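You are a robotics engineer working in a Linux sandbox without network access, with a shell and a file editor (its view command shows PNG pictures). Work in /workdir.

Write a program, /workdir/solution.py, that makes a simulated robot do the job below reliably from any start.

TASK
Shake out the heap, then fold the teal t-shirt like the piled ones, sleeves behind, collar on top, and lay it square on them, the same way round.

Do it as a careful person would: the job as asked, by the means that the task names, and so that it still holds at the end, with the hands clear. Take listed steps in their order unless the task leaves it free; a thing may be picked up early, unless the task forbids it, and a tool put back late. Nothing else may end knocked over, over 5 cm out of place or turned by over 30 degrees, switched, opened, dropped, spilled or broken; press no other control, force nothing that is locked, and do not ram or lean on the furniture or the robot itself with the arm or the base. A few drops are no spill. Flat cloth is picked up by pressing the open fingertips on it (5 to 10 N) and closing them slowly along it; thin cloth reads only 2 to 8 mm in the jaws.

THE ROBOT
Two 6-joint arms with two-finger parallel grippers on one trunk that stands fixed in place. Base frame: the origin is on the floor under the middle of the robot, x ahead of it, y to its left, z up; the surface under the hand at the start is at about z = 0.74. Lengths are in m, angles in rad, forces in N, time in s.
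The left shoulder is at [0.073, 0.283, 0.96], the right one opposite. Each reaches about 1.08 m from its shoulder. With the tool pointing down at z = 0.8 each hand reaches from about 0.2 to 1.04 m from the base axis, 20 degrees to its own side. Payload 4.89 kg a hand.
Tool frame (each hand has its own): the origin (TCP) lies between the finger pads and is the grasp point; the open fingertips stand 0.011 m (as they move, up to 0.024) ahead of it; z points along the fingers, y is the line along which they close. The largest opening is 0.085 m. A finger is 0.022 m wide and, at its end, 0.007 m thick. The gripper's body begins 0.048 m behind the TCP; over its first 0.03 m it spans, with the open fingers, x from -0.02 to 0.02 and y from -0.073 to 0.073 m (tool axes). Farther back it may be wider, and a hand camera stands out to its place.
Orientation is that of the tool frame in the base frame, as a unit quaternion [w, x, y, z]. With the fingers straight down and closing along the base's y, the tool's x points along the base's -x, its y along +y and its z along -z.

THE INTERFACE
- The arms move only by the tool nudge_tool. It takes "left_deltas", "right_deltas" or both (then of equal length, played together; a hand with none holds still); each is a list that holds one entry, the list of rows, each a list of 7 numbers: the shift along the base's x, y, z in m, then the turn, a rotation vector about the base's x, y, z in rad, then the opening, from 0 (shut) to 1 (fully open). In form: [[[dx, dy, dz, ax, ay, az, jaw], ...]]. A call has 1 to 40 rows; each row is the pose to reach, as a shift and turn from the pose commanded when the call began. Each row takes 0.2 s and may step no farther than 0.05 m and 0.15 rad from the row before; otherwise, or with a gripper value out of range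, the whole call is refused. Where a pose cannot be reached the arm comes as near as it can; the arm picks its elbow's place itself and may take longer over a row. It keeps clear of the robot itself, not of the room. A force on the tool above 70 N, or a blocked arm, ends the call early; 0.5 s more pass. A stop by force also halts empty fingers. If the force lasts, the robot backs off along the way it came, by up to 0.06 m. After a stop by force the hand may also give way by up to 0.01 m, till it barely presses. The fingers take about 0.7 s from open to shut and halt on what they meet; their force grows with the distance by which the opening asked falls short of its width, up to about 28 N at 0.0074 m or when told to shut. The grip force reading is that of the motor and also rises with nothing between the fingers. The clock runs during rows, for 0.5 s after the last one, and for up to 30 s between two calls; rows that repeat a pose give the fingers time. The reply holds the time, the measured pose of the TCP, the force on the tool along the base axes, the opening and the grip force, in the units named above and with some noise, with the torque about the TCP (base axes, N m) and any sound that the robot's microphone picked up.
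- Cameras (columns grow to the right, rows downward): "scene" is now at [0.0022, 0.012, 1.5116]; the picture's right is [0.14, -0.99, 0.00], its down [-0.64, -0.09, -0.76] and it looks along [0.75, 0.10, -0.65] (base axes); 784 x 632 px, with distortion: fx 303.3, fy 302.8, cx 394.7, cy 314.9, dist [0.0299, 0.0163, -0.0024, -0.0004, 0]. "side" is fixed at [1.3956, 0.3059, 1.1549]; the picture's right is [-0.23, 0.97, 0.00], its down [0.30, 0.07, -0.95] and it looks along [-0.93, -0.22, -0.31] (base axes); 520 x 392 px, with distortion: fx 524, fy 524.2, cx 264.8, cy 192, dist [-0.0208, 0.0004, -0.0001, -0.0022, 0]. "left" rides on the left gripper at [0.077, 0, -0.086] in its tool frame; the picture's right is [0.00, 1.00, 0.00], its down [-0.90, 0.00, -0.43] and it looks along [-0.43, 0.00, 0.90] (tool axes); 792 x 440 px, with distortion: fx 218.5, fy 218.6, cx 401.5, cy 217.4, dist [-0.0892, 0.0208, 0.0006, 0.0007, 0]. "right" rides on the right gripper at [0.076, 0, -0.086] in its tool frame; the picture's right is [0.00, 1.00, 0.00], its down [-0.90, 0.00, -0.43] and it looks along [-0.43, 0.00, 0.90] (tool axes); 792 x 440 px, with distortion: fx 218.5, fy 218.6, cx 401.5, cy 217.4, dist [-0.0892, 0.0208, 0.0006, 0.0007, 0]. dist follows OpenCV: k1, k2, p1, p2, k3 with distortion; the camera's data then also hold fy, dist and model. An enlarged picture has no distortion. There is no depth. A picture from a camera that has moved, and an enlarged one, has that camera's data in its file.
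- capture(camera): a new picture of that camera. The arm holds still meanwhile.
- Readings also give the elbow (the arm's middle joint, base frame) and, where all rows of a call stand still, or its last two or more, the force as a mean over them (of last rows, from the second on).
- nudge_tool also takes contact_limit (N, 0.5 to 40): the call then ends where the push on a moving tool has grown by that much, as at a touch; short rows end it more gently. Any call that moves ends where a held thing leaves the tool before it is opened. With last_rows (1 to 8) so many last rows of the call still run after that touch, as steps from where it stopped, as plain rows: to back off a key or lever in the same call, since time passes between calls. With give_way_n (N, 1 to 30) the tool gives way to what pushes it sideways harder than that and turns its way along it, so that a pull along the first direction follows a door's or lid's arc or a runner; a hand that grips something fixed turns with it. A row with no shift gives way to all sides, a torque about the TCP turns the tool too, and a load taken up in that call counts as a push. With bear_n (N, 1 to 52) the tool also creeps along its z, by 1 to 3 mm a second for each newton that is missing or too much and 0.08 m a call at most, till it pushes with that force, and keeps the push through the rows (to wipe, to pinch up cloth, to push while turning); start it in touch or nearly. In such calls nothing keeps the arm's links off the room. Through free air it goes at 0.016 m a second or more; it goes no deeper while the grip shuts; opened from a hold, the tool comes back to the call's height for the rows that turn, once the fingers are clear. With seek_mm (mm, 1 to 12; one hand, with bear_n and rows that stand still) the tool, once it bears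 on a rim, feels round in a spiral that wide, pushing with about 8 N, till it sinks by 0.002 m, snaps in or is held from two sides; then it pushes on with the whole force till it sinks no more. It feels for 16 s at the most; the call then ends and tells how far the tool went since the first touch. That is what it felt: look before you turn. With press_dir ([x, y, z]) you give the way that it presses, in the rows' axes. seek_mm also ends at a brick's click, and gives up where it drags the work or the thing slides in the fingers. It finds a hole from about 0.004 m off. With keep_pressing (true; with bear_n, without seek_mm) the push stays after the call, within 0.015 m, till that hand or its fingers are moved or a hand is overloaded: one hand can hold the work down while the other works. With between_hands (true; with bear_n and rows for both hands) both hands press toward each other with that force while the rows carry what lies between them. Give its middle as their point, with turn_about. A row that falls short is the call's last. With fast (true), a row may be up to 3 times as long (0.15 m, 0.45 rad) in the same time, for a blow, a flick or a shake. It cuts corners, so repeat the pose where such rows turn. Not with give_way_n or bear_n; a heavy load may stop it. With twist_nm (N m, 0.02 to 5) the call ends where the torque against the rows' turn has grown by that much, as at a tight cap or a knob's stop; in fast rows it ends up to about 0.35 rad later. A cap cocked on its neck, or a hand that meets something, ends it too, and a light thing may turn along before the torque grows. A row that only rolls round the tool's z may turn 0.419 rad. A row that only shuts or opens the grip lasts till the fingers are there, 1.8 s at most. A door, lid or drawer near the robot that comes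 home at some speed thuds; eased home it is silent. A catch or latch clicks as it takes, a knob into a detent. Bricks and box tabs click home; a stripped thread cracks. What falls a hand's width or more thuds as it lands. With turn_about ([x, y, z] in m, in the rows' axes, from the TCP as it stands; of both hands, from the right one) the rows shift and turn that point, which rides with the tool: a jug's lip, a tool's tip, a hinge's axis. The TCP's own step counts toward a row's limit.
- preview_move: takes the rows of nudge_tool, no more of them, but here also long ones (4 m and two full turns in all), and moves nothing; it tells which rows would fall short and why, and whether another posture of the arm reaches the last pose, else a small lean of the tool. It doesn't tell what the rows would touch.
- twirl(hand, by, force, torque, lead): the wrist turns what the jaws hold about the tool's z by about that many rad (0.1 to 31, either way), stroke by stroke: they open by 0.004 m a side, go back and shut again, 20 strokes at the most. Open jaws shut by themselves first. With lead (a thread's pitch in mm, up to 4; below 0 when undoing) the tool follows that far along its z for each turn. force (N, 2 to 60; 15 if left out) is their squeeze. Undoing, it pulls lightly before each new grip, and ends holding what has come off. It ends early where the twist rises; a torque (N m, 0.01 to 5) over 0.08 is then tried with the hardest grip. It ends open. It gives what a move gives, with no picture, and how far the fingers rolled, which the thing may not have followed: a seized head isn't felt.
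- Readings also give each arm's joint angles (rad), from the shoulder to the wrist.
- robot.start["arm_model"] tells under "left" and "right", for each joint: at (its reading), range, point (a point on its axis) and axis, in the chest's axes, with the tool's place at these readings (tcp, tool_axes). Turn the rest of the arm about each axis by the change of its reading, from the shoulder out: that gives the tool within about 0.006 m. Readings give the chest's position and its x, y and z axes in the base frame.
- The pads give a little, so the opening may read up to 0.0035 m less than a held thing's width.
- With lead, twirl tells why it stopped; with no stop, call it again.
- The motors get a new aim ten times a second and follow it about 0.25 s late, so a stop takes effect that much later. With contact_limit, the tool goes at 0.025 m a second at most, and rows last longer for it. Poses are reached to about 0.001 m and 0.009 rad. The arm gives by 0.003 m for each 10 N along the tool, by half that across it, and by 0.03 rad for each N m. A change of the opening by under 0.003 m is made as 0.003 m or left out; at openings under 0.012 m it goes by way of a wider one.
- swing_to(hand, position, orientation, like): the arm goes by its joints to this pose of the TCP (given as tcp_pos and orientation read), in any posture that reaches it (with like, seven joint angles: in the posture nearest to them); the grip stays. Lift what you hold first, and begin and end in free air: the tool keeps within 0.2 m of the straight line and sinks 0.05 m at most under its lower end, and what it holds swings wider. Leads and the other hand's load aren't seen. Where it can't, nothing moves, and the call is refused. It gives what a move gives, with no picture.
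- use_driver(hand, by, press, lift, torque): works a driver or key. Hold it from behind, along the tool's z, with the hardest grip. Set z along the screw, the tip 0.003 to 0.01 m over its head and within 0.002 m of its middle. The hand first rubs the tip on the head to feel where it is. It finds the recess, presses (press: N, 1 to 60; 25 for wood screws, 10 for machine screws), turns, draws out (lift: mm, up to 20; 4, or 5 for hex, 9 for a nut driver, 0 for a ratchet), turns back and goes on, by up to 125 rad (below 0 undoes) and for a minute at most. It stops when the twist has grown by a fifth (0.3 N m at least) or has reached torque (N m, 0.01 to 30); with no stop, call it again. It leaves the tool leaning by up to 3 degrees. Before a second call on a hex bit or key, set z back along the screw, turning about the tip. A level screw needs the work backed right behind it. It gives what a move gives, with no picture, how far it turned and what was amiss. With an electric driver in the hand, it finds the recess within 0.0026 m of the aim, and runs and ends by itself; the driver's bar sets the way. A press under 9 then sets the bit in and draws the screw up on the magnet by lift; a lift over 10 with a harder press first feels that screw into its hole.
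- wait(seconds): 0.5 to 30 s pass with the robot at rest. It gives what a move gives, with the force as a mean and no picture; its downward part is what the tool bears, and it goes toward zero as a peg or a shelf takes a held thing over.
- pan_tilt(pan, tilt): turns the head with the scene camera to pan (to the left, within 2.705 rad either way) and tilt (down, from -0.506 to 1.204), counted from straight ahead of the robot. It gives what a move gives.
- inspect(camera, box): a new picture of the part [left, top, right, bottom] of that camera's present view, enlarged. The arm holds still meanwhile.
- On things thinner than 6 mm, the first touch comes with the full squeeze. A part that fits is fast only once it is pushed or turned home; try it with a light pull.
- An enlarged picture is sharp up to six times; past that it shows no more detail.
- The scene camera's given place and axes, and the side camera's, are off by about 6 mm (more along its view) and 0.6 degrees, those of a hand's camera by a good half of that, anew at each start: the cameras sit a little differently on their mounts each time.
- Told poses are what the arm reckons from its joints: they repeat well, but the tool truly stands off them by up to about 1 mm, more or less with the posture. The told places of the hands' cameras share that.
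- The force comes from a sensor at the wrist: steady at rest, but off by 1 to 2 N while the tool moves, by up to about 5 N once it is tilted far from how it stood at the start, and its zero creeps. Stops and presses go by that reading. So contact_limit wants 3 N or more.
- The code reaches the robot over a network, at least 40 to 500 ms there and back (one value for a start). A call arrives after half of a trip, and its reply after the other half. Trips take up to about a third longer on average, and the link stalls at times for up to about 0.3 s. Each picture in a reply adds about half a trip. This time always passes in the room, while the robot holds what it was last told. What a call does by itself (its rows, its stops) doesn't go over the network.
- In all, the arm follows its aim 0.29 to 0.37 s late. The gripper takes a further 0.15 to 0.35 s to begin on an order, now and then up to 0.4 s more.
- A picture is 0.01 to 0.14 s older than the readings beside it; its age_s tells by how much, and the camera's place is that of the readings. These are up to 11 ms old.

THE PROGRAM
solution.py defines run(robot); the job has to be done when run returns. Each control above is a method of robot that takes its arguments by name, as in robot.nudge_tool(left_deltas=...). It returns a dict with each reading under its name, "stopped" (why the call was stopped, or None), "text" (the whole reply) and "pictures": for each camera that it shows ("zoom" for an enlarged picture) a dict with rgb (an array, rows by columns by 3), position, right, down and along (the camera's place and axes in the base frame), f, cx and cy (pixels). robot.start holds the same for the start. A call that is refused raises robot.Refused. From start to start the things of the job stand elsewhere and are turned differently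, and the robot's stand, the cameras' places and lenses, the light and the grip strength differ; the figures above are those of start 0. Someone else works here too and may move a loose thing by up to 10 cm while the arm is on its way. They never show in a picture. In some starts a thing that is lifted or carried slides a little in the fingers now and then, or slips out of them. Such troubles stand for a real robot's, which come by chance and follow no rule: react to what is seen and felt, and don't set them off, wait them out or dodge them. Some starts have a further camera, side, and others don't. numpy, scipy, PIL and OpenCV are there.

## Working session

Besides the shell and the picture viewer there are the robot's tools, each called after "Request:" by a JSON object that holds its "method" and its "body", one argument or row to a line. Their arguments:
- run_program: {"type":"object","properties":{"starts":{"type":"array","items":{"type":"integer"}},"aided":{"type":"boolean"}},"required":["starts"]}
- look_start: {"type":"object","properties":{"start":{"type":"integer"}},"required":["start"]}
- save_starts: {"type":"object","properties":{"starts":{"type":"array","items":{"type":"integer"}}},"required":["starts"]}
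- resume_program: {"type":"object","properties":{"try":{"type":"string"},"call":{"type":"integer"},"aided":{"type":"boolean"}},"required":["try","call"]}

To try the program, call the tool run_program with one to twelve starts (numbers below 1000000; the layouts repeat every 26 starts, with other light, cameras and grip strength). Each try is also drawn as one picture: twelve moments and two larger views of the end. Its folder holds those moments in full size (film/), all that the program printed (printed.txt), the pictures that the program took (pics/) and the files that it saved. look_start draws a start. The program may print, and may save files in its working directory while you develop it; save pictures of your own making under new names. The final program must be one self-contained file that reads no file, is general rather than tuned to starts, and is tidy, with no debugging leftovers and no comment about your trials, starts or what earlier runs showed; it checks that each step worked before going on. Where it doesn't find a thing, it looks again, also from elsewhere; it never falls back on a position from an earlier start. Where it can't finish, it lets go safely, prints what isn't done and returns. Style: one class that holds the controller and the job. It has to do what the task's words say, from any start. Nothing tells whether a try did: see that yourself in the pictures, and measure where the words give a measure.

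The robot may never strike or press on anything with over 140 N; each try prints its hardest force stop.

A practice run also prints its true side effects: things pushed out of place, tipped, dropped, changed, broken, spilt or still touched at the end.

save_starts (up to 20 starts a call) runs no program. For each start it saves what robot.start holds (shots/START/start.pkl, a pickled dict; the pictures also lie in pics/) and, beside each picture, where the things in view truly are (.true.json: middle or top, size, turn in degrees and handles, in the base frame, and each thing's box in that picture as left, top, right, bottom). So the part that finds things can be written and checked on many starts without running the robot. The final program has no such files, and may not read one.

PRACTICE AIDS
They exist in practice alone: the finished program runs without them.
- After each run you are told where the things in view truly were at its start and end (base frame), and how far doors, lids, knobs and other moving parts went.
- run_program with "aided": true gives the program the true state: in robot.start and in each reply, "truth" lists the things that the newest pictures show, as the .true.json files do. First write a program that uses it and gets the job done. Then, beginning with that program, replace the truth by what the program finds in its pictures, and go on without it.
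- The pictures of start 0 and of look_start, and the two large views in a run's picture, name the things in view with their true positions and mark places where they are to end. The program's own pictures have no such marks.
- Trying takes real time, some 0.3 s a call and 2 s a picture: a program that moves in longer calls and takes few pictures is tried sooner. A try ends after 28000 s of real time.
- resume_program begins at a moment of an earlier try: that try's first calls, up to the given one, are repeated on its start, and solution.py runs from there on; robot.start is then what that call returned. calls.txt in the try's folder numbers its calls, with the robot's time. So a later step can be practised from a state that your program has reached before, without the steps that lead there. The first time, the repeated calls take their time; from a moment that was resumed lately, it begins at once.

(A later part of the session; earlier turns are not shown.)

```bash
cd /workdir; sed -n 420,913p dev/core.py
```

```text
        for blob in self.blobs(teal, 0.02):
            hull = self.fill(cv2.convexHull(self.rim(blob).astype(np.float32))[:, 0])
            motif = self.print_in(self.morph(hull, cv2.MORPH_ERODE, 5), teal, red)
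            if motif.sum() * CELL ** 2 > 0.002:
                boxes.append(self.box_of(blob | motif | self.morph(motif, cv2.MORPH_DILATE, 7) & hull, motif))
        boxes = [b for b in boxes if b["filled"] > 0.88 and 0.75 < b["width"] / b["length"] < 1.15 and b["length"] < 0.33
                 and (near is None or norm(b["middle"] - near) < 0.16)]
        return dict(max(boxes, key=lambda b: b["filled"]), z=z) if boxes else None

    def level_of(self, middle, low, high):
        """The height at which the two hands' cameras agree best on the print near a place."""
        window = norm(self.cells - middle) < 0.12

        def mismatch(z):
            views = [self.from_above(self.pictures[h], z) for h in HANDS]
            both = window & views[0][1] & views[1][1]
            return -np.corrcoef(*(colours[both, 0] for colours, _ in views))[0, 1] if both.sum() > 500 else 1.0

        return optimize.minimize_scalar(mismatch, bounds=(low, high), method="bounded", options=dict(xatol=0.001)).x

    def feel_top(self, xy, guess):
        """The height of the pile, by a light touch."""
        hand = min(HANDS, key=lambda h: norm(xy - self.arms[h]["base"][:2]))
        above = self.aim(hand, xy, guess - self.table_z + 0.05, jaw=0.0)
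        self.move(({hand: self.raised(above, 0.1), OTHER[hand]: self.aside(OTHER[hand], above)}, 0.6), ({hand: above}, 0.3))
        self.move(({hand: self.raised(above, -0.05)}, 0.025), contact_limit=3.0)
        top = self.pose(hand)[2] - 0.023
        self.move(({hand: self.raised(above, 0.12)}, 0.5))
        return top

    def outline_of(self, box, margin=0.0):
        corners = np.array([[1, 1], [1, -1], [-1, -1], [-1, 1]]) * (np.array([box["length"], box["width"]]) / 2 + margin)
        return box["middle"] + corners @ axes_at(box["turn"])

    def set_pile(self, pile):
        self.pile = pile
        self.off_pile = self.signed_distance(self.fill(self.outline_of(pile)))
        self.room = np.minimum(np.minimum(self.table, self.off_pile), self.distance_from(self.clutter) - 0.05)

    def survey(self):
        """Finds the table, the pile and the heap."""
        start = self.with_arms(self.robot.start["pictures"]["scene"])
        colours, seen = self.from_above(start, self.table_z)
        teal = self.is_teal(colours) & seen & (norm(self.cells) < 1.3)
        things = np.any(self.blobs(teal, 0.008)[:2], axis=0)
        spot = self.cells[things].mean(0)
        self.look(spot, apart=0.2)
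        scene = self.pictures["scene"]
        colours, seen = self.from_above(scene, self.table_z)
        teal = self.is_teal(colours) & seen & (norm(self.cells - spot) < 0.45)
        self.find_table(scene, things | np.any(self.blobs(teal, 0.004), axis=0))
        pile = self.find_pile(self.table_z + 0.035)
        self.note("survey")
        self.look(pile["middle"], apart=0.13, height=0.3)
        top = self.feel_top(pile["middle"], self.level_of(pile["middle"], self.table_z + 0.01, self.table_z + 0.12))
        self.set_pile(dict(self.find_pile(top - 0.01, pile["middle"]), top=top))
        self.note("pile", lines=[self.outline_of(self.pile)], text=self.pile)
        self.spot = self.cells[things & (self.off_pile > 0.05)].mean(0)

    # ----------------------------------------------------------------- the shirt

    def find_shirt(self):
        """The shirt on the table and its print, from the newest pictures."""
        teal, red = self.chart(self.table_z + 0.004)
        teal &= (self.table > 0.004) & (self.off_pile > 0.015) & ~self.clutter
        parts = self.blobs(self.morph(teal, cv2.MORPH_CLOSE, 25), 0.004)
        if not parts:
            raise RuntimeError("the shirt is not in sight")
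        motif = self.print_in(parts[0], teal, red)
        mask = self.blobs(self.morph(parts[0] & teal | motif, cv2.MORPH_CLOSE, 5), 0)[0]
        self.spot = self.cells[mask].mean(0)
        return mask, motif & mask

    def off_pattern(self, local):
        """How far points, given in the shirt's own axes, lie outside its flat outline."""
        at = np.moveaxis(local / CELL + np.array(GRID) // 2, -1, 0)
        return ndimage.map_coordinates(self.pattern, at, order=1, mode="nearest")

    def fit(self, mask, motif):
        """Lays the flat outline over the shirt so that it covers it and explains most of its rim."""
        def some(points, count):
            return points[np.linspace(0, len(points) - 1, min(count, len(points))).astype(int)]

        printed = motif.sum() * CELL ** 2 > 0.0006
        rim, body = some(self.rim(mask), 120), some(self.cells[mask], 60)
        marks = some(self.cells[motif], 20 * printed)
        points = np.vstack([rim, body, marks])

        def misfit(places, blur):
            places = np.atleast_2d(places)
            d = points - places[:, None, :2]
            cos, sin = heading(places[:, 2:])
            local = np.stack([d[..., 0] * cos + d[..., 1] * sin, d[..., 1] * cos - d[..., 0] * sin], -1) + MIDDLE
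            off = self.off_pattern(local[:, :len(rim) + len(body)])
            cost = np.clip(off / 0.03, 0, 1).mean(1) - np.exp(-0.5 * (off[:, :len(rim)] / blur) ** 2).mean(1)
            if printed:
                cost += 0.3 * np.clip(norm(local[:, -len(marks):] - PRINT) / 0.06 - 1, 0, 1).mean(1)
            return cost

        shifts = np.arange(-0.12, 0.121, 0.03)
        places = np.stack(np.meshgrid(shifts, shifts, np.arange(0, 2 * np.pi, np.pi / 18)), -1).reshape(-1, 3)
        places[:, :2] += body.mean(0)
        steps = np.vstack([np.zeros(3), np.diag([0.015, 0.015, 0.08])])

        def refine(place, blur):
            return optimize.minimize(lambda p: misfit(p, blur)[0], place, method="Nelder-Mead",
                                     options=dict(initial_simplex=place + steps, xatol=1e-3, fatol=1e-3))

        best = min((refine(p, 0.012) for p in places[np.argsort(misfit(places, 0.022))[:8]]), key=lambda r: r.fun)
        best = refine(best.x, 0.007)
        axes = axes_at(best.x[2])
        origin = best.x[:2] - MIDDLE @ axes
        on_chest = norm((self.cells[motif] - origin) @ axes.T - PRINT) < 0.085
        off = self.off_pattern((rim - origin) @ axes.T)
        return dict(origin=origin, axes=axes, explained=(np.abs(off) < 0.015).mean(), outside=(off > 0.025).mean(),
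                    open=(mask & self.fill(origin + OUTLINE @ axes)).sum() / (self.pattern < 0).sum(),
                    front=on_chest.sum() * CELL ** 2 > 0.0005)

    def corner_grip(self, mask, corner):
        """Where to pinch a corner of the cloth, and the direction from the corner into the cloth."""
        points = self.cells[mask]
        inward = unit(points[norm(points - corner) < 0.06].mean(0) - corner)
        return corner + 0.025 * inward, inward

    def free_corners(self, mask, fit):
        """The sleeve tips and hem corners that stand out of the shirt's rim, by kind and side."""
        rim = self.rim(mask)
        found = {}
        for kind, place, outward in (("sleeve", SLEEVE, (1, 0.1)), ("hem", HEM, (0.7, -0.7))):
            for side in (1, -1):
                expected = fit["origin"] + place * [side, 1] @ fit["axes"]
                near = rim[norm(rim - expected) < 0.08]
                if len(near):
                    corner = near[np.argmax(near @ (np.multiply(outward, [side, 1]) @ fit["axes"]))]
                    if norm(corner - expected) < 0.06 and mask[norm(self.cells - corner) < 0.04].mean() < 0.42:
                        found[kind, side] = self.corner_grip(mask, corner)
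        return found

    def as_strip(self, mask, motif):
        """The measures of the shirt if it lies print up with both sides folded under."""
        if motif.sum() * CELL ** 2 < 0.003:
            return None
        rim = self.rim(mask)
        along = np.linalg.eigh(np.cov(self.cells[mask].T))[1][:, 1]
        mark = self.cells[motif].mean(0)
        along *= np.sign((mark - self.cells[mask].mean(0)) @ along)
        axes = np.array([along, across(along)])
        local = (rim - mark) @ axes.T
        hem, collar = np.percentile(local[:, 0], [3, 99])
        if not 0.4 < collar - hem < 0.5:
            return None
        edges, ragged = {}, 0.0
        for side in (1, -1):
            edge = local[(local[:, 1] * side > 0.03) & (local[:, 0] > hem + 0.025) & (local[:, 0] < collar - 0.055)]
            if len(edge) < 50:
                return None
            edges[side] = np.polyfit(*edge.T, 1)
            ragged = max(ragged, (side * (edge[:, 1] - np.polyval(edges[side], edge[:, 0]))).max())
        widths = np.polyval(edges[1] - edges[-1], [collar - 0.04, hem + 0.02])
        if not (0.13 < widths.min() and widths.max() < 0.29 and ragged < 0.04 and 0.13 < collar < 0.21
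                and 0.88 < mask.sum() * CELL ** 2 / widths.mean() / (collar - hem) < 1.1):
            return None
        return dict(mark=mark, axes=axes, collar=collar, hem=hem, edges=edges, widths=widths, ragged=ragged,
                    offset=-np.polyval(edges[1] + edges[-1], 0) / 2)

    # ------------------------------------------------------------------ pinching

    def pinch_pose(self, hand, xy, closing, slack, turn=0.0, level=0.0, lean=(0, 0)):
        """The cost and pose for both fingertips on the cloth round xy, closing about along a direction."""
        ahead = self.bearing(hand, xy)
        jaw = self.P["jaw"]
        options = [(np.inf, None)]
        for twist in sorted(np.linspace(-slack, slack, 2 * int(slack / 0.15) + 1), key=abs):
            yaw = ahead - turn / 2 + wrap(closing + twist - np.pi / 2 - ahead + turn / 2, np.pi)
            outward = heading(yaw) * np.sign(np.cos(yaw - ahead))
            for tilt in np.arange(outward @ lean, min(0.56, options[-1][0] - 0.3 * abs(twist)), 0.05):
                height = (0.024 - 0.013 * jaw ** 2.4) * np.cos(tilt) + 0.011 * abs(np.sin(tilt))
                pose = np.array([*(xy - outward * 0.012 * tilt), self.table_z + level + height, yaw, *(outward * tilt), jaw])
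                if min(self.solve(hand, self.raised(pose, by))[0] for by in (0, 0.07)) > 0:
                    options.append((0.3 * abs(twist) + tilt, pose))
                    break
        return options[-1]

    def pinch(self, poses, before=(), jaw_rows=5):
        """Presses the open fingertips on the cloth and closes them slowly along it."""
        def at(height):
            return {h: self.raised(p, height) for h, p in poses.items()}

        self.move(*before, (at(0.08), 0.6, 2), (at(0.02), 0.3), (at(0.003), 0.1))
        rows = jaw_rows
        here = {h: self.pose(h) for h in poses}
        legs = [(here, 0.1, 2)]
        for k in range(1, rows + 3):
            sway = self.P["wiggle"] * (k % 2)
            legs.append(({h: np.r_[p[:2] + sway * heading(p[3]), p[2:6], p[6] * max(0, 1 - k / rows)] for h, p in here.items()}, 0.1))
        self.move(*legs, bear_n=self.P["force"])
        self.check_grip(poses)

    def check_grip(self, hands):
        for hand in hands:
            if self.state[hand + "_grip_width"] < 0.001:
                raise RuntimeError(f"the {hand} hand holds no cloth")

    def release(self, poses, jaw=0.5):
        """Legs that open the hands and draw them back along the fingers and up."""
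        opened = {h: self.raised(p, 0.004 + 0.04 * jaw * np.sin(norm(p[4:6])), jaw) for h, p in poses.items()}
        back = {h: p - np.r_[0.05 * self.rotation(p).apply(UP), 0, 0, 0, 0] for h, p in opened.items()}
        return [(opened, 0.1, 2), ({h: self.raised(p, 0.002) for h, p in opened.items()}, 0.1, 2), (back, 0.25),
                ({h: self.raised(p, 0.07) for h, p in back.items()}, 0.5)]

    # ------------------------------------------------------------------ carrying

    def site(self, cloth, reaches, favoured=0.0):
        """The place and direction that leave most room for the cloth and most reach for the hands.

        Points are given ahead and to the left of that place; those of a hand come with the reach allowed.
        """
        places = self.cells[60:400:8, 80:820:8].reshape(-1, 2)
        best = (-np.inf,)
        for turn in np.radians(np.arange(-50, 51, 10)):
            margins = [self.sample(self.room, places[:, None] + np.asarray(cloth) @ axes_at(turn))]
            for hand, points in reaches.items():
                points = np.asarray(points)
                radius = norm(places[:, None] + points[:, :2] @ axes_at(turn) - self.arms[hand]["base"][:2])
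                margins.append(np.minimum(points[:, 2] - radius, radius - 0.33))
            margins = np.hstack(margins)
            score = margins.min(1).clip(None, 0.05) + 0.2 * margins.clip(None, 0.15).mean(1) - 0.015 * abs(turn - favoured)
            k = score.argmax()
            best = max(best, (score[k], places[k], turn, margins[k].min()), key=lambda b: b[0])
        self.note(text=("site", best))
        return best[1:3]

    def plan_hold(self, grips, slack, line=None, level=0.0):
        """The ways for both hands to pinch two grips (place, closing direction, point of the shirt), with their costs."""
        options = []
        for order in (grips, grips[::-1]):
            grip = dict(zip(HANDS, order))
            across_hands = grip["left"][0] - grip["right"][0]
            start = wrap(angle_of(across_hands) - np.pi / 2)
            held = {h: np.asarray(grip[h][2]) for h in HANDS}
            end = wrap(line(held) - np.pi / 2) if line else 0.0
            splay = SPLAY * (norm(across_hands) < 0.25) * unit(across_hands)
            found = {h: self.pinch_pose(h, *grip[h][:2], slack, end - start, level, -SIDE[h] * splay) for h in HANDS}
            cost = sum(f[0] for f in found.values()) + abs(start) + abs(end)
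            poses = {h: f[1] for h, f in found.items()}
            if np.isfinite(cost) and max(abs(start), abs(end)) < 1.9 and self.clearance(poses) > 0.01:
                options.append((cost, poses, held))
        return options

    @staticmethod
    def as_held(held, points):
        """Points of the shirt, print up, as ahead of and left of the middle between the hands that hold it."""
        left = unit(held["left"] - held["right"])
        return (np.asarray(points) - (held["left"] + held["right"]) / 2) @ np.array([-across(left), left]).T

    def take_both(self):
        """Notes how the two hands hold the cloth: their span, and their yaws from the line between them."""
        left, right = map(self.pose, HANDS)
        line = np.pi / 2 + wrap(angle_of(left - right) - np.pi / 2)
        self.span = norm((left - right)[:2])
        self.twist = {"left": left[3] - line, "right": right[3] - line}
        return (left + right)[:2] / 2, line

    def pair(self, middle, height, line, lean=(0, 0), rise=0.0):
        """Poses that hold the cloth taut at a height, the line from the right hand to the left at an angle."""
        splay = SPLAY * (self.span < 0.25)
        half = np.sqrt(self.span ** 2 - rise ** 2) / 2
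        return {h: self.aim(h, middle + SIDE[h] * half * heading(line), height + SIDE[h] * rise / 2,
                            self.twist[h] + line, lean - SIDE[h] * splay * heading(line)) for h in HANDS}

    def lift_both(self, middle, height, line, speed=0.45, first=0.1):
        """Legs that lift the cloth and turn it on the way to a place."""
        start, turn = self.take_both()
        legs = [(self.pair(start, first, turn), 0.25)]
        count = 1 + int(abs(line - turn) / 0.3)
        for share in np.arange(1, count + 1) / count:
            legs.append((self.pair(start + share * (middle - start), first + share * (height - first), turn + share * (line - turn)), speed))
        return legs

    def shake(self, poses, times, depth=0.09):
        return [({h: self.raised(p, -depth) for h, p in poses.items()}, 0.7), (poses, 0.7)] * times

    # ------------------------------------------------------------------- the job

    def grab_heap(self, hand, mask):
        xy = self.cells[np.unravel_index(self.distance_from(~mask).argmax(), GRID)]
        pose = self.aim(hand, xy, 0.06, jaw=1.0)
        away = self.aside(OTHER[hand], pose)
        self.move(({hand: self.raised(pose, 0.13), OTHER[hand]: away}, 0.6), ({hand: pose}, 0.3),
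                  ({hand: self.raised(pose, -0.006, 0)}, 0.1, 3), ({hand: self.raised(pose, 0, 0)}, 0.1, 3))
        self.check_grip([hand])

    def draw_out(self, hand, length):
        """Shakes the shirt from one hand and draws it out along the table; the other hand pinches its far end."""
        other, sign = OTHER[hand], SIDE[hand]
        trail = np.array([0.25, 0.4, length])
        place, turn = self.site([(a, -sign * t) for a in (-0.08, 0.08) for t in (0.03, 0.12, *trail)],
                                {hand: [(0, 0, 0.95), (0, -sign * (length + 0.04), 0.97)],
                                 other: [(0, -sign * t, 0.9) for t in trail]})
        back = -sign * across(heading(turn))
        pose = self.pose(hand)
        top = self.aim(hand, place + back * (length + 0.04), length + 0.05)
        away = self.aside(other, pose, top)
        self.move(({hand: self.aim(hand, pose[:2], 0.12, pose[3]), other: away}, 0.5), ({hand: top}, 0.5),
                  *self.shake({hand: top}, 2), ({}, 0.5),
                  ({hand: self.aim(hand, place + back * 0.13, 0.11)}, 0.45), ({hand: self.aim(hand, place, 0.04)}, 0.3))
        self.check_grip([hand])
        self.look(place + back * (length - 0.1), [other], apart=0.0)
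        mask, motif = self.find_shirt()
        points = self.cells[mask]
        xy, inward = self.corner_grip(mask, points[np.argmax(norm(points - place))])
        self.note("line", mask, [xy], motif)
        pose = self.pinch_pose(other, xy, angle_of(inward) + np.pi / 2, 1.5)[1]
        if pose is None:
            raise RuntimeError("the shirt's end is out of reach")
        span = norm(xy - place)
        if span < 0.45:
            away = self.aside(hand, pose)
            self.pinch({other: pose}, self.release({hand: self.pose(hand)}, 1.0) + [({hand: away}, 0.6)])
        else:
            self.pinch({other: pose})
        return span >= 0.45

    def open_diagonal(self):
        """Shakes the shirt by two opposite corners and lays it down, its free sleeve toward the robot."""
        self.take_both()
        half = self.span / 2
        place, turn = self.site([(0, half), (0, -half), (0, 0), (-0.2, 0.14), (-0.2, -0.14), (-0.33, 0.13), (-0.33, -0.13), (-0.28, 0)],
                                {h: [(0, SIDE[h] * half, 0.97), (-0.38, SIDE[h] * half, 0.97), (-0.3, -SIDE[h] * 0.13, 0.93)] for h in HANDS})
        ahead, line = heading(turn), turn + np.pi / 2
        legs = self.lift_both(place - 0.38 * ahead, 0.42, line)
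        self.span += 0.012
        top = self.pair(place - 0.38 * ahead, 0.45, line)
        end = self.pair(place, 0.035, line)
        self.move(*legs, (top, 0.3), *self.shake(top, 3), ({}, 0.5), (self.pair(place - 0.1 * ahead, 0.1, line), 0.4), (end, 0.25))
        self.check_grip(HANDS)
        self.spot = place - 0.14 * ahead
        return self.release(end, 0.7)

    def unfold(self, hand, length):
        for _ in range(3):
            if self.draw_out(hand, length):
                return self.open_diagonal()
            hand, length = OTHER[hand], 0.55
        return self.release({hand: self.pose(hand)}, 1.0)

    def spread(self, poses, held):
        """Shakes the shirt by two neighbouring corners and lays it out flat, print up."""
        self.pinch(poses)
        self.take_both()
        half = self.span / 2
        flat = self.as_held(held, np.vstack([OUTLINE, (OUTLINE + np.roll(OUTLINE, 1, 0)) / 2]))
        way = np.sign(self.as_held(held, MIDDLE)[0])
        depth = (way * flat[:, 0]).max()
        hem_hand = min(HANDS, key=lambda h: held[h][1])
        side = np.sign(held[hem_hand][0])
        reaches = {h: [(0, SIDE[h] * half, 0.95), (way * 0.36, SIDE[h] * half, 1.0),
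                       (*self.as_held(held, (side * 0.118, -0.435 if h == hem_hand else -0.035)), 0.89)] for h in HANDS}
        place, turn = self.site(flat, reaches)
        ahead, line = way * heading(turn), turn + np.pi / 2
        ahead = ahead @ axes_at(way * SIDE[hem_hand] * self.P["skew"])
        far = max(d for d in np.arange(0.1, depth, 0.02) if d < 0.11 or all(
            0.3 < norm(place + d * ahead + SIDE[h] * half * heading(line) - self.arms[h]["base"][:2]) < 0.99
            and (place + d * ahead)[0] > 0.38 for h in HANDS))
        rise = SIDE[hem_hand] * self.P["rise"]
        start = place + (far - 0.3 * self.P["fling"]) * ahead
        legs = self.lift_both(start, depth + 0.03, line)
        self.span += 0.005
        top = self.pair(start, depth + 0.07, line, rise=rise)
        end = self.pair(place, 0.035, line)
        speed = 0.74 if self.P["fling"] else self.P["speed"]
        self.move(*legs, (top, 0.3), *self.shake(top, self.P["shakes"]), ({}, 0.5, 1 if self.P["fling"] else 3),
                  (self.pair(place + far * ahead, depth + 0.03, line, rise=rise), speed),
                  (self.pair(place + 0.1 * ahead, 0.12, line, rise=rise), speed), (end, 0.3))
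        self.check_grip(HANDS)
        self.spot = place + 0.2 * ahead
        return self.release(end, 0.7)

    def fold_sides(self, poses, held):
        """Lifts the shirt by one side's fold line and lays it down over its other side."""
        self.pinch(poses)
        self.take_both()
        half, width = self.span / 2, 0.21
        way = np.sign(self.as_held(held, MIDDLE)[0])
        collar_hand = max(HANDS, key=lambda h: held[h][1])
        place, turn = self.site([(way * a, b) for a in (-0.02, width + 0.02) for b in np.linspace(-half - 0.04, half + 0.04, 7)],
                                {h: [(0, SIDE[h] * half, 0.9), (way * (width + 0.04), SIDE[h] * half, 0.98),
                                     (way * width / 2 + (-0.085 if h == collar_hand else 0.085), 0, 0.87)] for h in HANDS},
                                favoured=-SIDE[collar_hand] * 0.5)
        ahead, line = way * heading(turn), turn + np.pi / 2
        drop = self.P["grip"] + SLEEVE[0]
        shift, slant = self.P["reverse"], -way * SIDE[collar_hand] * self.P["slant"] / self.span
        legs = self.lift_both(place + shift * ahead, drop + 0.04, line + slant)
        self.span += self.P["taut"]
        top = self.pair(place + shift * ahead, drop + 0.04, line + slant)
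        lean = ahead * self.P["lean2"]
        end = self.pair(place, 0.032, line, lean)
        back = [(self.pair(place + a * ahead, z, line, lean * (z < 0.08)), 0.18) for a, z in self.P["back"]]
        self.move(*legs, (top, 0.3), *self.shake(top, 1, 0.04), ({}, 0.5, 4),
                  (self.pair(place + (width + shift) * ahead, width, line + slant), 0.18), ({}, 0.1), *back, (end, 0.12))
        self.check_grip(HANDS)
        self.spot = place + width / 2 * ahead
        return self.release(end, 0.35)

    def lay_on(self, pile, poses, held):
        """Lifts the shirt by its middle, so that it hangs in half, and lays it on the pile."""
        collar = heading(pile["turn"])
        line = np.pi / 2 + wrap(self.line_on(pile, held) - np.pi / 2)
        fold = pile["middle"] - collar * (pile["length"] / 2 - 0.005)
        level = pile["top"] - self.table_z
        hang = self.P["top"]
        lean = collar * self.P["lean3"]
        self.pinch(poses, jaw_rows=6)
        legs = self.lift_both(fold + collar * (hang + 0.03), level + hang + 0.06, line, 0.35, hang + 0.1)
        self.span += self.P["taut3"]
        self.move(*legs, (self.pair(fold + collar * (hang + 0.03), level + hang + 0.06, line), 0.2, 2))
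        self.note("hang", cameras=("scene", "side"))
        end = self.pair(fold, level + 0.034, line, lean)
        self.move((self.pair(fold + collar * (hang + 0.01), level + hang, line), 0.15),
                  (self.pair(fold + collar * 0.04, level + 0.06, line, lean), 0.18), (end, 0.12))
        self.check_grip(HANDS)
        self.spot = pile["middle"]
        return self.release(end, 0.35)

    def line_on(self, pile, held):
        return pile["turn"] + np.sign(held["right"][0] - held["left"][0]) * np.pi / 2

    def plan_half_fold(self, strip, pile):
        along = strip["collar"] - self.P["top"]
        facing = angle_of(strip["axes"][0] + strip["axes"][1] * (strip["edges"][1][0] + strip["edges"][-1][0]) / 2)
        grips = [(strip["mark"] + np.array([along, np.polyval(strip["edges"][s], along) - s * self.P["inset"]]) @ strip["axes"],
                  facing, (-s * 0.09, -0.23)) for s in (1, -1)]
        return self.cheapest(self.plan_hold(grips, 0, lambda held: self.line_on(pile, held), 0.004))

    @staticmethod
    def cheapest(options):
        return min(options, key=lambda o: o[0])[1:] if options else None

    def plan_side_fold(self, mask, fit):
        """Pinches on the fold line of one side, at the shoulder and at the hem."""
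        options = []
        for side in (1, -1):
            grips = []
            for inside, outward in ((-0.085, 1), (-0.38, -1)):
                steps = np.arange(0, 0.13, 0.001)
                line = np.c_[np.full(len(steps), side * self.P["grip"]), inside + outward * steps]
                edge = np.argmin(self.sample(mask, fit["origin"] + line @ fit["axes"]))
                if 45 < edge < 90:
                    grips.append((fit["origin"] + line[edge - 16] @ fit["axes"], angle_of(fit["axes"][0]), line[edge - 16]))
            corners = self.free_corners(mask, fit)
            if len(grips) == 2 and ("hem", side) in corners and ("sleeve", side) in corners:
                options += [(cost + (self.as_held(held, MIDDLE)[0] < 0), poses, held) for cost, poses, held in self.plan_hold(grips, 0)]
        return self.cheapest(options)

    def plan_spread(self, fit, corners):
        """Pinches on two neighbouring corners from which the shirt is laid out print up."""
        options = []
        mirror = np.array([1 if fit["front"] else -1, 1])
        for names in [(("sleeve", s), ("hem", s)) for s in (1, -1)] + [(("hem", 1), ("hem", -1))]:
            if all(name in corners for name in names):
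                places = [corners[name][0] for name in names]
                points = [({"sleeve": SLEEVE - [0.022, 0.01], "hem": HEM + [-0.018, 0.018]}[kind]) * [side, 1] * mirror for kind, side in names]
                hold = self.P["hold"]
                if hold == "seam" and names[0][0] == "sleeve":
                    points[0] = np.array([0.21 * names[0][1], -0.09]) * mirror
                    places[0] = fit["origin"] + points[0] * mirror @ fit["axes"]
                if hold == "shoulders":
                    points = [np.array([0.17 * s, -0.06]) * mirror for s in (1, -1)]
                    places = [fit["origin"] + p * mirror @ fit["axes"] for p in points]
                closing = angle_of(places[0] - places[1]) + np.pi / 2
                grips = [(xy, closing if self.P["perp"] else angle_of(corners[name][1]) + np.pi / 2, point) for xy, name, point in zip(places, names, points)]
                extra = 5 * ((names[0][0] == "hem") != (hold == "hem"))
                options += [(cost + extra + 0.5 * (self.as_held(held, MIDDLE)[0] < 0), poses, held) for cost, poses, held in self.plan_hold(grips, 0.45)]
        return self.cheapest(options)

    def plan_corner(self, mask, fit, corners):
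        """A hand and a pinch on a corner to begin unfolding from; by choice one that turns the print up."""
        options = []
        for (kind, side), (xy, inward) in corners.items():
            for hand in HANDS:
                cost, pose = self.pinch_pose(hand, xy, angle_of(inward) + np.pi / 2, 1.5)
                suits = (hand == "left") == ((side > 0) == fit["front"])
                options.append((cost + 2 * (not suits), hand, pose))
        rim = self.rim(mask)[::8]
        for corner in rim[np.argsort([mask[norm(self.cells - p) < 0.05].mean() for p in rim])[:6]]:
            xy, inward = self.corner_grip(mask, corner)
            for hand in HANDS:
                cost, pose = self.pinch_pose(hand, xy, angle_of(inward) + np.pi / 2, 1.5)
                options.append((cost + 4 + len(options) * 0.1, hand, pose))
        cost, hand, pose = min(options, key=lambda o: o[0])
        if pose is None:
            raise RuntimeError("the shirt is out of reach")
        return hand, pose
```

```bash
cd /workdir; cat solution.py; cat dev/dbg.py; cat tools/show.py tools/crop.py tools/synth.py tools/offline.py tools/mock.py
```

```text
import sys
sys.path.insert(0, '/workdir/dev')
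from dbg import *
A = dict(a=dict(), b=dict(rise=0.05), c=dict(rise=0.1), d=dict(fling=True), e=dict(fling=True, rise=0.06), f=dict(skew=0.28),
         g=dict(rise=0.06, skew=0.2), h=dict(hold='seam'), i=dict(hold='hem'), j=dict(hold='hem', fling=True), k=dict(hold='shoulders'),
         l=dict(perp=False, rise=0.06), m=dict(shakes=0, rise=0.05, speed=0.25))
ARC = [(0.13, 0.165), (0.06, 0.11), (0.02, 0.06)]
LOW = [(0.1, 0.07), (0.05, 0.045)]
V = {7: ('abi', dict()), 8: ('bcj', dict(back=ARC)), 12: ('cik', dict(back=LOW)), 14: ('dje', dict(lean2=0.6)), 15: ('efa', dict(grip=0.125, reverse=0.05)),
     18: ('fgb', dict(reverse=0.025, slant=0.02)), 19: ('gih', dict(grip=0.112, taut=0.012)), 20: ('hkc', dict(reverse=0.055)),
     21: ('kmg', dict(jaw=0.7)), 22: ('lhd', dict(taut3=0.015)), 24: ('mal', dict(inset=0.03, lean3=0.3)), 25: ('bjm', dict(back=ARC, taut3=0.012, jaw=0.7))}
class Exp(Dbg):
    def step(self, before):
        self.look(self.spot, before=before)
        mask, motif = self.find_shirt()
        self.P = dict(self.base)
        if self.phase == 'packet':
            box = self.box_of(mask, motif)
            self.note('packet', mask, [], motif, lines=[self.outline_of(self.target)], text=dict(box, target=self.target['middle'], tturn=self.target['turn']), cameras=('side',), z=0.755)
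            ax = axes_at(box['turn'])
            grips = [(box['middle'] + np.array([-box['length'] / 2 + 0.018, s * (box['width'] / 2 - 0.022)]) @ ax, box['turn'], (-s * 0.09, -0.23)) for s in (1, -1)]
            plan = self.cheapest(self.plan_hold(grips, 0, lambda held: self.line_on(self.pile, held), 0.012))
            if plan:
                self.look(self.pile['middle'], before=self.lay_on(self.pile, *plan), apart=0.13, height=0.3)
                self.note('end', cameras=('side',), z=self.pile['top'] + 0.015, lines=[self.outline_of(self.pile)])
            return None
        if mask.sum() * CELL ** 2 < 0.045:
            self.grab_heap('left', mask)
            return self.unfold('left', 0.4)
        strip = self.as_strip(mask, motif)
        if strip:
            self.note('strip', mask, [], motif, text=strip, cameras=('side',))
            self.target = dict(self.pile, middle=np.array([0.68, 0.2]), turn=0.0, top=0.74)
            plan = self.plan_half_fold(strip, self.target)
            if not plan: return None
            self.phase = 'packet'
            return self.lay_on(self.target, *plan)
        fit = self.fit(mask, motif)
        known = fit['explained'] > 0.48 and fit['outside'] < 0.12
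        corners = self.free_corners(mask, fit) if known else {}
        self.note('fit' + self.last, mask, [c[0] for c in corners.values()], motif, lines=[fit['origin'] + OUTLINE @ fit['axes']], text=fit)
        self.last = ''
        late = self.state['clock'] > 100
        plan = (not self.todo or late) and known and fit['front'] and fit['open'] > 0.75 and self.plan_side_fold(mask, fit)
        if plan:
            self.log('SIDEFOLD', plan[1]); self.last = '-side'
            return self.fold_sides(*plan)
        name = self.todo[0] if self.todo else 'b'
        self.P.update(A[name])
        plan = self.plan_spread(fit, corners)
        if plan:
            self.todo = self.todo[1:]
            way = self.as_held(plan[1], MIDDLE)[0] > 0
            self.last = '-' + name + ('H' if all(p[1] < -0.3 for p in plan[1].values()) else '') + ('' if way else 'A')
            self.log('SPREAD', self.last, plan[1])
            return self.spread(*plan)
        hand, pose = self.plan_corner(mask, fit, corners)
        self.pinch({hand: pose}, [({OTHER[hand]: self.aside(OTHER[hand], pose)}, 0.6)])
        return self.unfold(hand, 0.55)
    def run(self, v):
        self.todo, self.base, self.phase, self.last = v[0], dict(self.P, **v[1]), '', ''
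        self.log(v)
        self.survey()
        legs = []
        while legs is not None and self.state['clock'] < 165:
            try:
                legs = self.step(legs)
            except (RuntimeError, self.robot.Refused) as trouble:
                self.note(text=('trouble', trouble))
                legs = self.release({h: self.pose(h) for h in HANDS}, 1.0)
def run(robot):
    d = Exp(robot)
    try:
        d.run(V[which_start(robot)])
    except Exception:
        d.log(traceback.format_exc()); print(traceback.format_exc()[-600:])
import time, json, pickle, sys, traceback
from core import *
class Dbg(ShirtFolder):
    """Development logging."""
    def log(self,*a):
        with open('log.txt','a') as f: print(*a,file=f)
    def call(self,name,**k):
        t=time.time(); cpu=time.process_time()-getattr(self,'cpu',0); r=super().call(name,**k); self.cpu=time.process_time()
        self.ncall=getattr(self,'ncall',0)+1
        if r.get('truth'): self.truth=r['truth']
        if 'left_tcp_pos' in r:
            n=len((k.get('left_deltas') or k.get('right_deltas') or [[]])[0])
            opt={a:b for a,b in k.items() if 'deltas' not in a and a!='fast'}
            self.log(f"  [{self.ncall}] {name[:5]} n={n} {opt or ''} cpu {cpu:.1f} real {time.time()-t:.0f} t={r['clock']}",' | '.join(f"{h[0]} {np.round(r[h+'_tcp_pos'],3).tolist()} w{r[h+'_grip_width']} F{np.round(r[h+'_contact_force']).astype(int).tolist()}" for h in HANDS))
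            for l in r['text'].split('\n'):
                if l and not any(l.startswith(x) for x in('left_','right_','clock','chest','head','left joints','right joints')): self.log('      !',l[:250])
        return r
    def shirt_truth(self):
        for t in getattr(self,'truth',None) or self.robot.start.get('truth',[]):
            if t['name']=='teal t-shirt': return t
    def note(self,name=None,mask=None,pts=(),motif=None,lines=(),text=None,cameras=(),z=None):
        np.set_printoptions(precision=3,suppress=True,linewidth=300,legacy='1.25')
        if text is not None:
            if isinstance(text,dict): text={k:(np.round(np.asarray(v,float),3).tolist() if not isinstance(v,dict) else v) for k,v in text.items()}
            self.log(name or '',str(text).replace('\n','').replace('array',''))
        if name is None: return
        self.nshow=getattr(self,'nshow',0)+1
        for c in cameras:
            if c in self.robot.start['pictures'] or c=='scene':
                cv2.imwrite(f'c{self.nshow:02d}_{name}_{c}.png',self.call('capture',camera=c)['pictures'][c]['rgb'][:,:,::-1])
        t=self.shirt_truth()
        if t: self.log('   truth',name,'open',t['lies_open'],t['own_corners'],t['neck'],'top',t['top_z'])
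        if name in('hang','grips'): return
        pickle.dump(dict(name=name,pictures=self.pictures,truth=getattr(self,'truth',None),state={k:v for k,v in self.state.items() if k!='pictures'},jaw=self.jaw,pile=self.pile,
             mask=None if mask is None else np.packbits(mask),motif=None if motif is None else np.packbits(motif),pts=pts,lines=lines,z=z or (self.pile['z'] if name=='pile' else 0.744)),open(f'd{self.nshow:02d}_{name}.pkl','wb'))
        if name=='pile': np.savez_compressed('table.npz',table=self.table.astype(np.float16),clutter=self.clutter)
def which_start(robot):
    p=np.array(robot.start['left_tcp_pos'][:2]+robot.start['right_tcp_pos'][:2])
    K=pickle.load(open('/workdir/dev/keys.pkl','rb'))
    return int(np.argmin(norm(K-p)))
from offline import *
# show.py RUN starts... : top views of all dumped stages
run=sys.argv[1]; rows=[]
for s in sys.argv[2:]:
    ims=[]
    for f in sorted(glob.glob(f'/workdir/runs/{run}_start{s}/d*.pkl')):
        n=f.split('_')[-1][:-4]
        if n in os.environ.get('SKIP','survey pile heap line').split(): continue
        b,d=load(f); un=lambda m:None if m is None else np.unpackbits(m)[:GRID[0]*GRID[1]].reshape(GRID)>0
        ims.append(draw(b,d['z'],un(d['mask']),un(d['motif']),d['pts'],d['lines'],d['truth'],label=f"{s} {os.path.basename(f)[:-4]} t{d['state']['clock']:.0f}",half=0.33 if n not in('end','pile','packet') else 0.165,scale=0.88 if n not in('end','pile','packet') else 1.76))
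    if ims: rows.append(ims)
sheet(rows)
from offline import *
# crop.py files... : crops round the teal cloth, enlarged
def crop(rgb,size=380,pad=25):
    r,g,b=np.moveaxis(rgb.astype(float)+1,-1,0); t=((g>1.25*r)&(b>1.0*r)&(g>0.99*b)&(g>25)).astype(np.uint8); t=cv2.morphologyEx(t,cv2.MORPH_OPEN,np.ones((5,5),np.uint8))
    n,l,st,_=cv2.connectedComponentsWithStats(cv2.dilate(t,np.ones((15,15),np.uint8))); k=1+st[1:,4].argmax(); x,y,w,h=st[k,:4]; s=max(w,h)/2+pad; cx,cy=x+w/2,y+h/2
    M=np.array([[size/2/s,0,size/2-cx*size/2/s],[0,size/2/s,size/2-cy*size/2/s]]); return (255*(cv2.warpAffine(rgb,M,(size,size),flags=cv2.INTER_CUBIC)/255.)**0.75).astype(np.uint8)
if __name__=='__main__':
    ims=[]
    for f in sys.argv[1:]:
        for rgb in ([p['rgb'] for c,p in pickle.load(open(f,'rb'))['pictures'].items() if c!='scene'] if f.endswith('pkl') else [cv2.imread(f)[:,:,::-1]]):
            im=crop(rgb); cv2.putText(im,f.split('start')[-1],(3,13),0,.45,(255,255,255),1); ims.append(im)
    sheet([ims])
"""Runs the stages on ideal cloth shapes; reports reach and clearance along all paths."""
from offline import *
from mock import Mock
import traceback
sys.path.insert(0,'/workdir')
import solution
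def rigid(src,dst):
    a=angle_of(dst[1]-dst[0])-angle_of(src[1]-src[0]); R=axes_at(a)
    return lambda p:(np.asarray(p)-src.mean(0))@R+dst.mean(0)
VASE=np.array([(-0.015,-0.095),(0.015,-0.095),(0.04,-0.16),(0.04,-0.215),(-0.04,-0.215),(-0.04,-0.16)])
class S(solution.Exp):
    stage='heap'
    def log(s,*a): pass
    def call(s,*a,**k): return ShirtFolder.call(s,*a,**k)
    def note(s,name=None,*a,text=None,**k):
        if isinstance(text,tuple): s.out.append(f'{text[1][3]:.2f}/{text[1][2]:.1f}' if text[0]=='site' else str(text))
        elif name: s.out.append(name.upper())
    def photo(s,c): return None
    def survey(s): s.feel_top(s.pile['middle'],0.78)
    def route(s,legs):
        paths=super().route(legs); n=max(map(len,paths.values()))
        sp=min(s.solve(h,p)[0] for h,ps in paths.items() for p in ps); cl=min(s.clearance({h:paths[h][k] for h in paths}) for k in range(n))
        if sp<-0.012 or cl<0.012: s.out.append(f'<<{sys._getframe(2).f_code.co_name} reach {sp:.3f} clear {cl:.3f}>>')
        return paths
    def find_shirt(s):
        mo=np.zeros(GRID,bool)
        if s.stage=='heap': m=norm(s.cells-s.heap)<0.09
        elif s.stage=='line': m=s.fill(s.line)
        else: m=np.any([s.fill(p) for p in s.polys],0); mo=s.fill(s.vase) if s.vase is not None else mo
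        s.spot=s.cells[m].mean(0); return m,mo
    def look(s,spot,hands=HANDS,*a,**k):
        if len(hands)==1:
            p=s.pose(OTHER[hands[0]])[:2]; d=unit(spot-p); l=0.3 if s.stage=='heap' else 0.55; s.stage='line'
            s.line=np.array([p+across(d)*0.02,p+d*(l-0.1)+across(d)*0.06,p+d*l,p+d*(l-0.1)-across(d)*0.06,p-across(d)*0.02])
        super().look(spot,hands,*a,**k)
    def at(s): return np.array([s.pose(h)[:2] for h in HANDS])
    def open_diagonal(s):
        r=super().open_diagonal(); s.stage='flat'
        for m in(1,-1):
            O=OUTLINE*[m,1]; src=np.array([HEM*[-m,1]+[m*0.018,0.018],SLEEVE*[m,1]-[m*0.02,0.01]]); H=s.at()[::s.FLIP]; T=rigid(src,H); P=T(O)
            n=across(unit(s.at()[0]-s.at()[1]))
            if (T(SLEEVE*[-m,1])-H[0])@n>0: break
        side=(P-H[0])@n; s.polys=[P-np.minimum(side,0)[:,None]*n,P-2*np.minimum(side,0)[:,None]*n]
        s.vase=None if s.BACK else T(VASE); return r
    def put(s,held,poly):
        T=rigid(np.array([held[h] for h in HANDS]),s.at()); s.polys=[T(poly)]; s.vase=T(VASE)
    def spread(s,poses,held):
        r=super().spread(poses,held); s.put(held,OUTLINE); return r
    def fold_sides(s,poses,held):
        r=super().fold_sides(poses,held); s.put({h:p*[0.9,1] for h,p in held.items()},[(0.105,-0.017),(0.05,0.01),(-0.05,0.01),(-0.105,-0.017),(-0.105,-0.45),(0.105,-0.45)]); return r
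    def lay_on(s,pile,poses,held):
        r=super().lay_on(pile,poses,held); s.put(held,[(0.105,-0.017),(0.05,0.01),(-0.05,0.01),(-0.105,-0.017),(-0.105,-0.23),(0.105,-0.23)]); return r
S.BACK=bool(os.environ.get('BACK')); S.FLIP=-1 if os.environ.get('FLIP') else 1
if __name__=='__main__':
  for n in map(int,sys.argv[1:] or range(26)):
    b=folder(n,S); b.robot=Mock(n); b.heap=b.spot=L[n]['heap']; b.out=[]
    try: b.run(solution.V[n])
    except Exception: traceback.print_exc()
    print(n,b.state['clock'],' '.join(b.out)[:900],flush=True)
import sys,pickle,glob,time,os; sys.path.insert(0,'/workdir/dev')
from core import *
np.set_printoptions(precision=3,suppress=True,linewidth=200,legacy='1.25')
L=pickle.load(open('/workdir/dev/layouts.pkl','rb'))
class R: pass
def folder(s,cls=ShirtFolder):
    r=R(); r.start=pickle.load(open(f'/workdir/shots/{s%26}/start.pkl','rb')); b=cls(r); l=L[s%26]
    loc=b.cells@l['axes'].T; b.table=np.minimum(loc-l['limits'][:,0],l['limits'][:,1]-loc).min(-1); b.clutter=np.zeros(GRID,bool); b.clutter[-1,-1]=True
    b.set_pile(dict(middle=l['pile'],turn=l['yaw']+np.pi/2,width=0.21,length=0.235,z=0.773,top=0.781)); return b
def load(f):
    s=int(f.split('start')[-1].split('/')[0].split('_')[0]); b=folder(s); d=pickle.load(open(f,'rb')); b.pictures=d['pictures']; b.state=d['state']
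    if d.get('pile'): b.set_pile(d['pile'])
    return b,d
def mosaic(b,z):
    im=np.zeros((*GRID,3),np.uint8); best=np.full(GRID,9.)
    for c,p in b.pictures.items():
        col,seen=b.from_above(p,z); d=norm(b.cells-p['position'][:2])+(c=='scene'); take=seen&(d<best); im[take]=col[take].clip(0,255); best[take]=d[take]
    return (255*(im/255.)**0.8).astype(np.uint8)
def draw(b,z,mask=None,motif=None,pts=(),lines=(),truth=None,centre=None,half=0.36,scale=1.0,label=''):
    im=mosaic(b,z)
    if centre is None: centre=b.cells[mask].mean(0) if mask is not None else b.pile['middle'] if b.pile else np.array([0.65,0])
    n=int(2*half/CELL*scale); c=b.to_cell(centre)
    M=np.array([[-scale,0,n/2+scale*c[1]],[0,-scale,n/2+scale*c[0]]]); im=cv2.warpAffine(im,M,(n,n),flags=cv2.INTER_CUBIC)
    px=lambda p:np.round(b.to_cell(np.array(p))[...,::-1]@M[:,:2].T+M[:,2]).astype(np.int32)
    for m,col in((mask,(255,255,0)),(motif,(255,0,255))):
        if m is not None:
            for o in cv2.findContours(m.astype(np.uint8),cv2.RETR_LIST,cv2.CHAIN_APPROX_NONE)[0]: cv2.polylines(im,[px(o[:,0,::-1]*CELL+ORIGIN)],True,col,1)
    for l in lines: cv2.polylines(im,[px(l)],True,(255,60,60),1)
    for t in truth or []:
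        if t['name']=='teal t-shirt':
            for p,col in zip(t['own_corners']+[t['neck']],[(255,0,0),(255,120,0),(0,0,255),(0,160,255),(255,255,255)]): cv2.circle(im,tuple(px(p)),3,col,-1)
    for p in pts: cv2.drawMarker(im,tuple(px(p)),(0,255,0),cv2.MARKER_CROSS,10,2)
    cv2.putText(im,label,(3,13),0,.45,(255,255,255),1); return im
def sheet(rows,name='a',width=1900):
    z=np.zeros_like(rows[0][0]); per=min(max(map(len,rows)),width//z.shape[1])
    rows=[r[i:i+per] for r in rows for i in range(0,len(r),per)]
    out=np.vstack([np.hstack(r+[z]*(per-len(r))) for r in rows]); cv2.imwrite(f'/workdir/view/{name}.png',out[:,:,::-1]); print(out.shape)
import sys,pickle,json,os,importlib.util,numpy as np,cv2
from scipy.spatial.transform import Rotation as Rot
sys.path.insert(0,'/workdir/tools')
from cam import project
class Mock:
    class Refused(Exception): pass
    def __init__(s,n):
        s.start=pickle.load(open(f'/workdir/shots/{n}/start.pkl','rb'))
        s.start['truth']=json.load(open(f'/workdir/shots/{n}/pics/000_scene.true.json'))['things']
        s.st={k:v for k,v in s.start.items() if k not in('pictures','arm_model')}; s.st['text']=''
    def R(s,h): w,x,y,z=s.st[h+'_orientation']; return Rot.from_quat([x,y,z,w])
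    def nudge_tool(s,fast=False,**k):
        s.st=dict(s.st); n=set()
        if fast and ('bear_n' in k or 'give_way_n' in k): raise s.Refused('fast+bear')
        for h in('left','right'):
            if h+'_deltas' not in k: continue
            rows=np.array(k[h+'_deltas'][0]); n.add(len(rows)); assert 1<=len(rows)<=40
            d=np.diff(np.vstack([np.zeros(7),rows]),axis=0); f=3 if fast else 1
            if np.linalg.norm(d[:,:3],axis=1).max()>0.05*f or np.linalg.norm(d[:,3:6],axis=1).max()>0.15*f: raise s.Refused(f'step {d}')
            s.st[h+'_tcp_pos']=(np.array(s.st[h+'_tcp_pos'])+rows[-1,:3]).tolist()
            x,y,z,w=(Rot.from_rotvec(rows[-1,3:6])*s.R(h)).as_quat(); s.st[h+'_orientation']=[w,x,y,z]
            s.st[h+'_grip_width']=max(0.004,0.085*rows[-1,6])
        assert len(n)==1
        s.st['clock']=round(s.st['clock']+0.2*n.pop()+0.8,1); return s.st
    def wait(s,seconds): return s.st
    def pan_tilt(s,pan,tilt): return s.st
    def capture(s,camera):
        sc=s.start['pictures']['scene']; p=dict(s.start['pictures'][camera]); s.st['clock']+=0.3
        if camera in('left','right'):
            R=s.R(camera); p['position']=np.array(s.st[camera+'_tcp_pos'])+R.apply([0.077,0,-0.086]); p['right']=R.apply([0,1,0]); p['down']=R.apply([-0.903,0,-0.43]); p['along']=R.apply([-0.43,0,0.903]); p['dist']=np.zeros(5)
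            v,u=np.mgrid[:440,:792]; ray=p['along']+((u-p['cx'])/p['f'])[...,None]*p['right']+((v-p['cy'])/p['f'])[...,None]*p['down']
            P=p['position']+ray*((0.74-p['position'][2])/np.minimum(ray[...,2],-1e-3))[...,None]
            uv=project(sc,P).astype(np.float32); p['rgb']=cv2.remap(sc['rgb'],uv[...,0],uv[...,1],cv2.INTER_LINEAR)
        return dict(pictures={camera:p},text='',stopped=None,truth=s.start['truth'])
if __name__=='__main__':
    os.makedirs('/tmp/mock',exist_ok=True); os.chdir('/tmp/mock')
    sp=importlib.util.spec_from_file_location('solution','/workdir/solution.py'); m=importlib.util.module_from_spec(sp); sp.loader.exec_module(m)
    for n in sys.argv[1:]: m.run(Mock(int(n)))
```

```bash
cd /workdir/tools; python show.py 006 14 25 7; ls ../runs/006_start14; ls ../runs/006_start14/film; cat ../runs/006_start14/printed.txt | head
```

```text
(696, 1624, 3)
c10_strip_side.png
c11_hang_scene.png
c11_hang_side.png
calls.txt
d01_survey.pkl
d02_pile.pkl
d03_line.pkl
d04_line.pkl
d05_line.pkl
d06_fit.pkl
d07_fit-dA.pkl
d08_fit-jH.pkl
d09_fit-eA.pkl
d10_strip.pkl
film
film.png
log.txt
pics
printed.txt
solution.py
table.npz
00_0s.png
01_12s.png
02_27s.png
03_44s.png
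04_68s.png
05_79s.png
06_98s.png
07_110s.png
08_129s.png
09_148s.png
10_167s.png
11_182s.png
```

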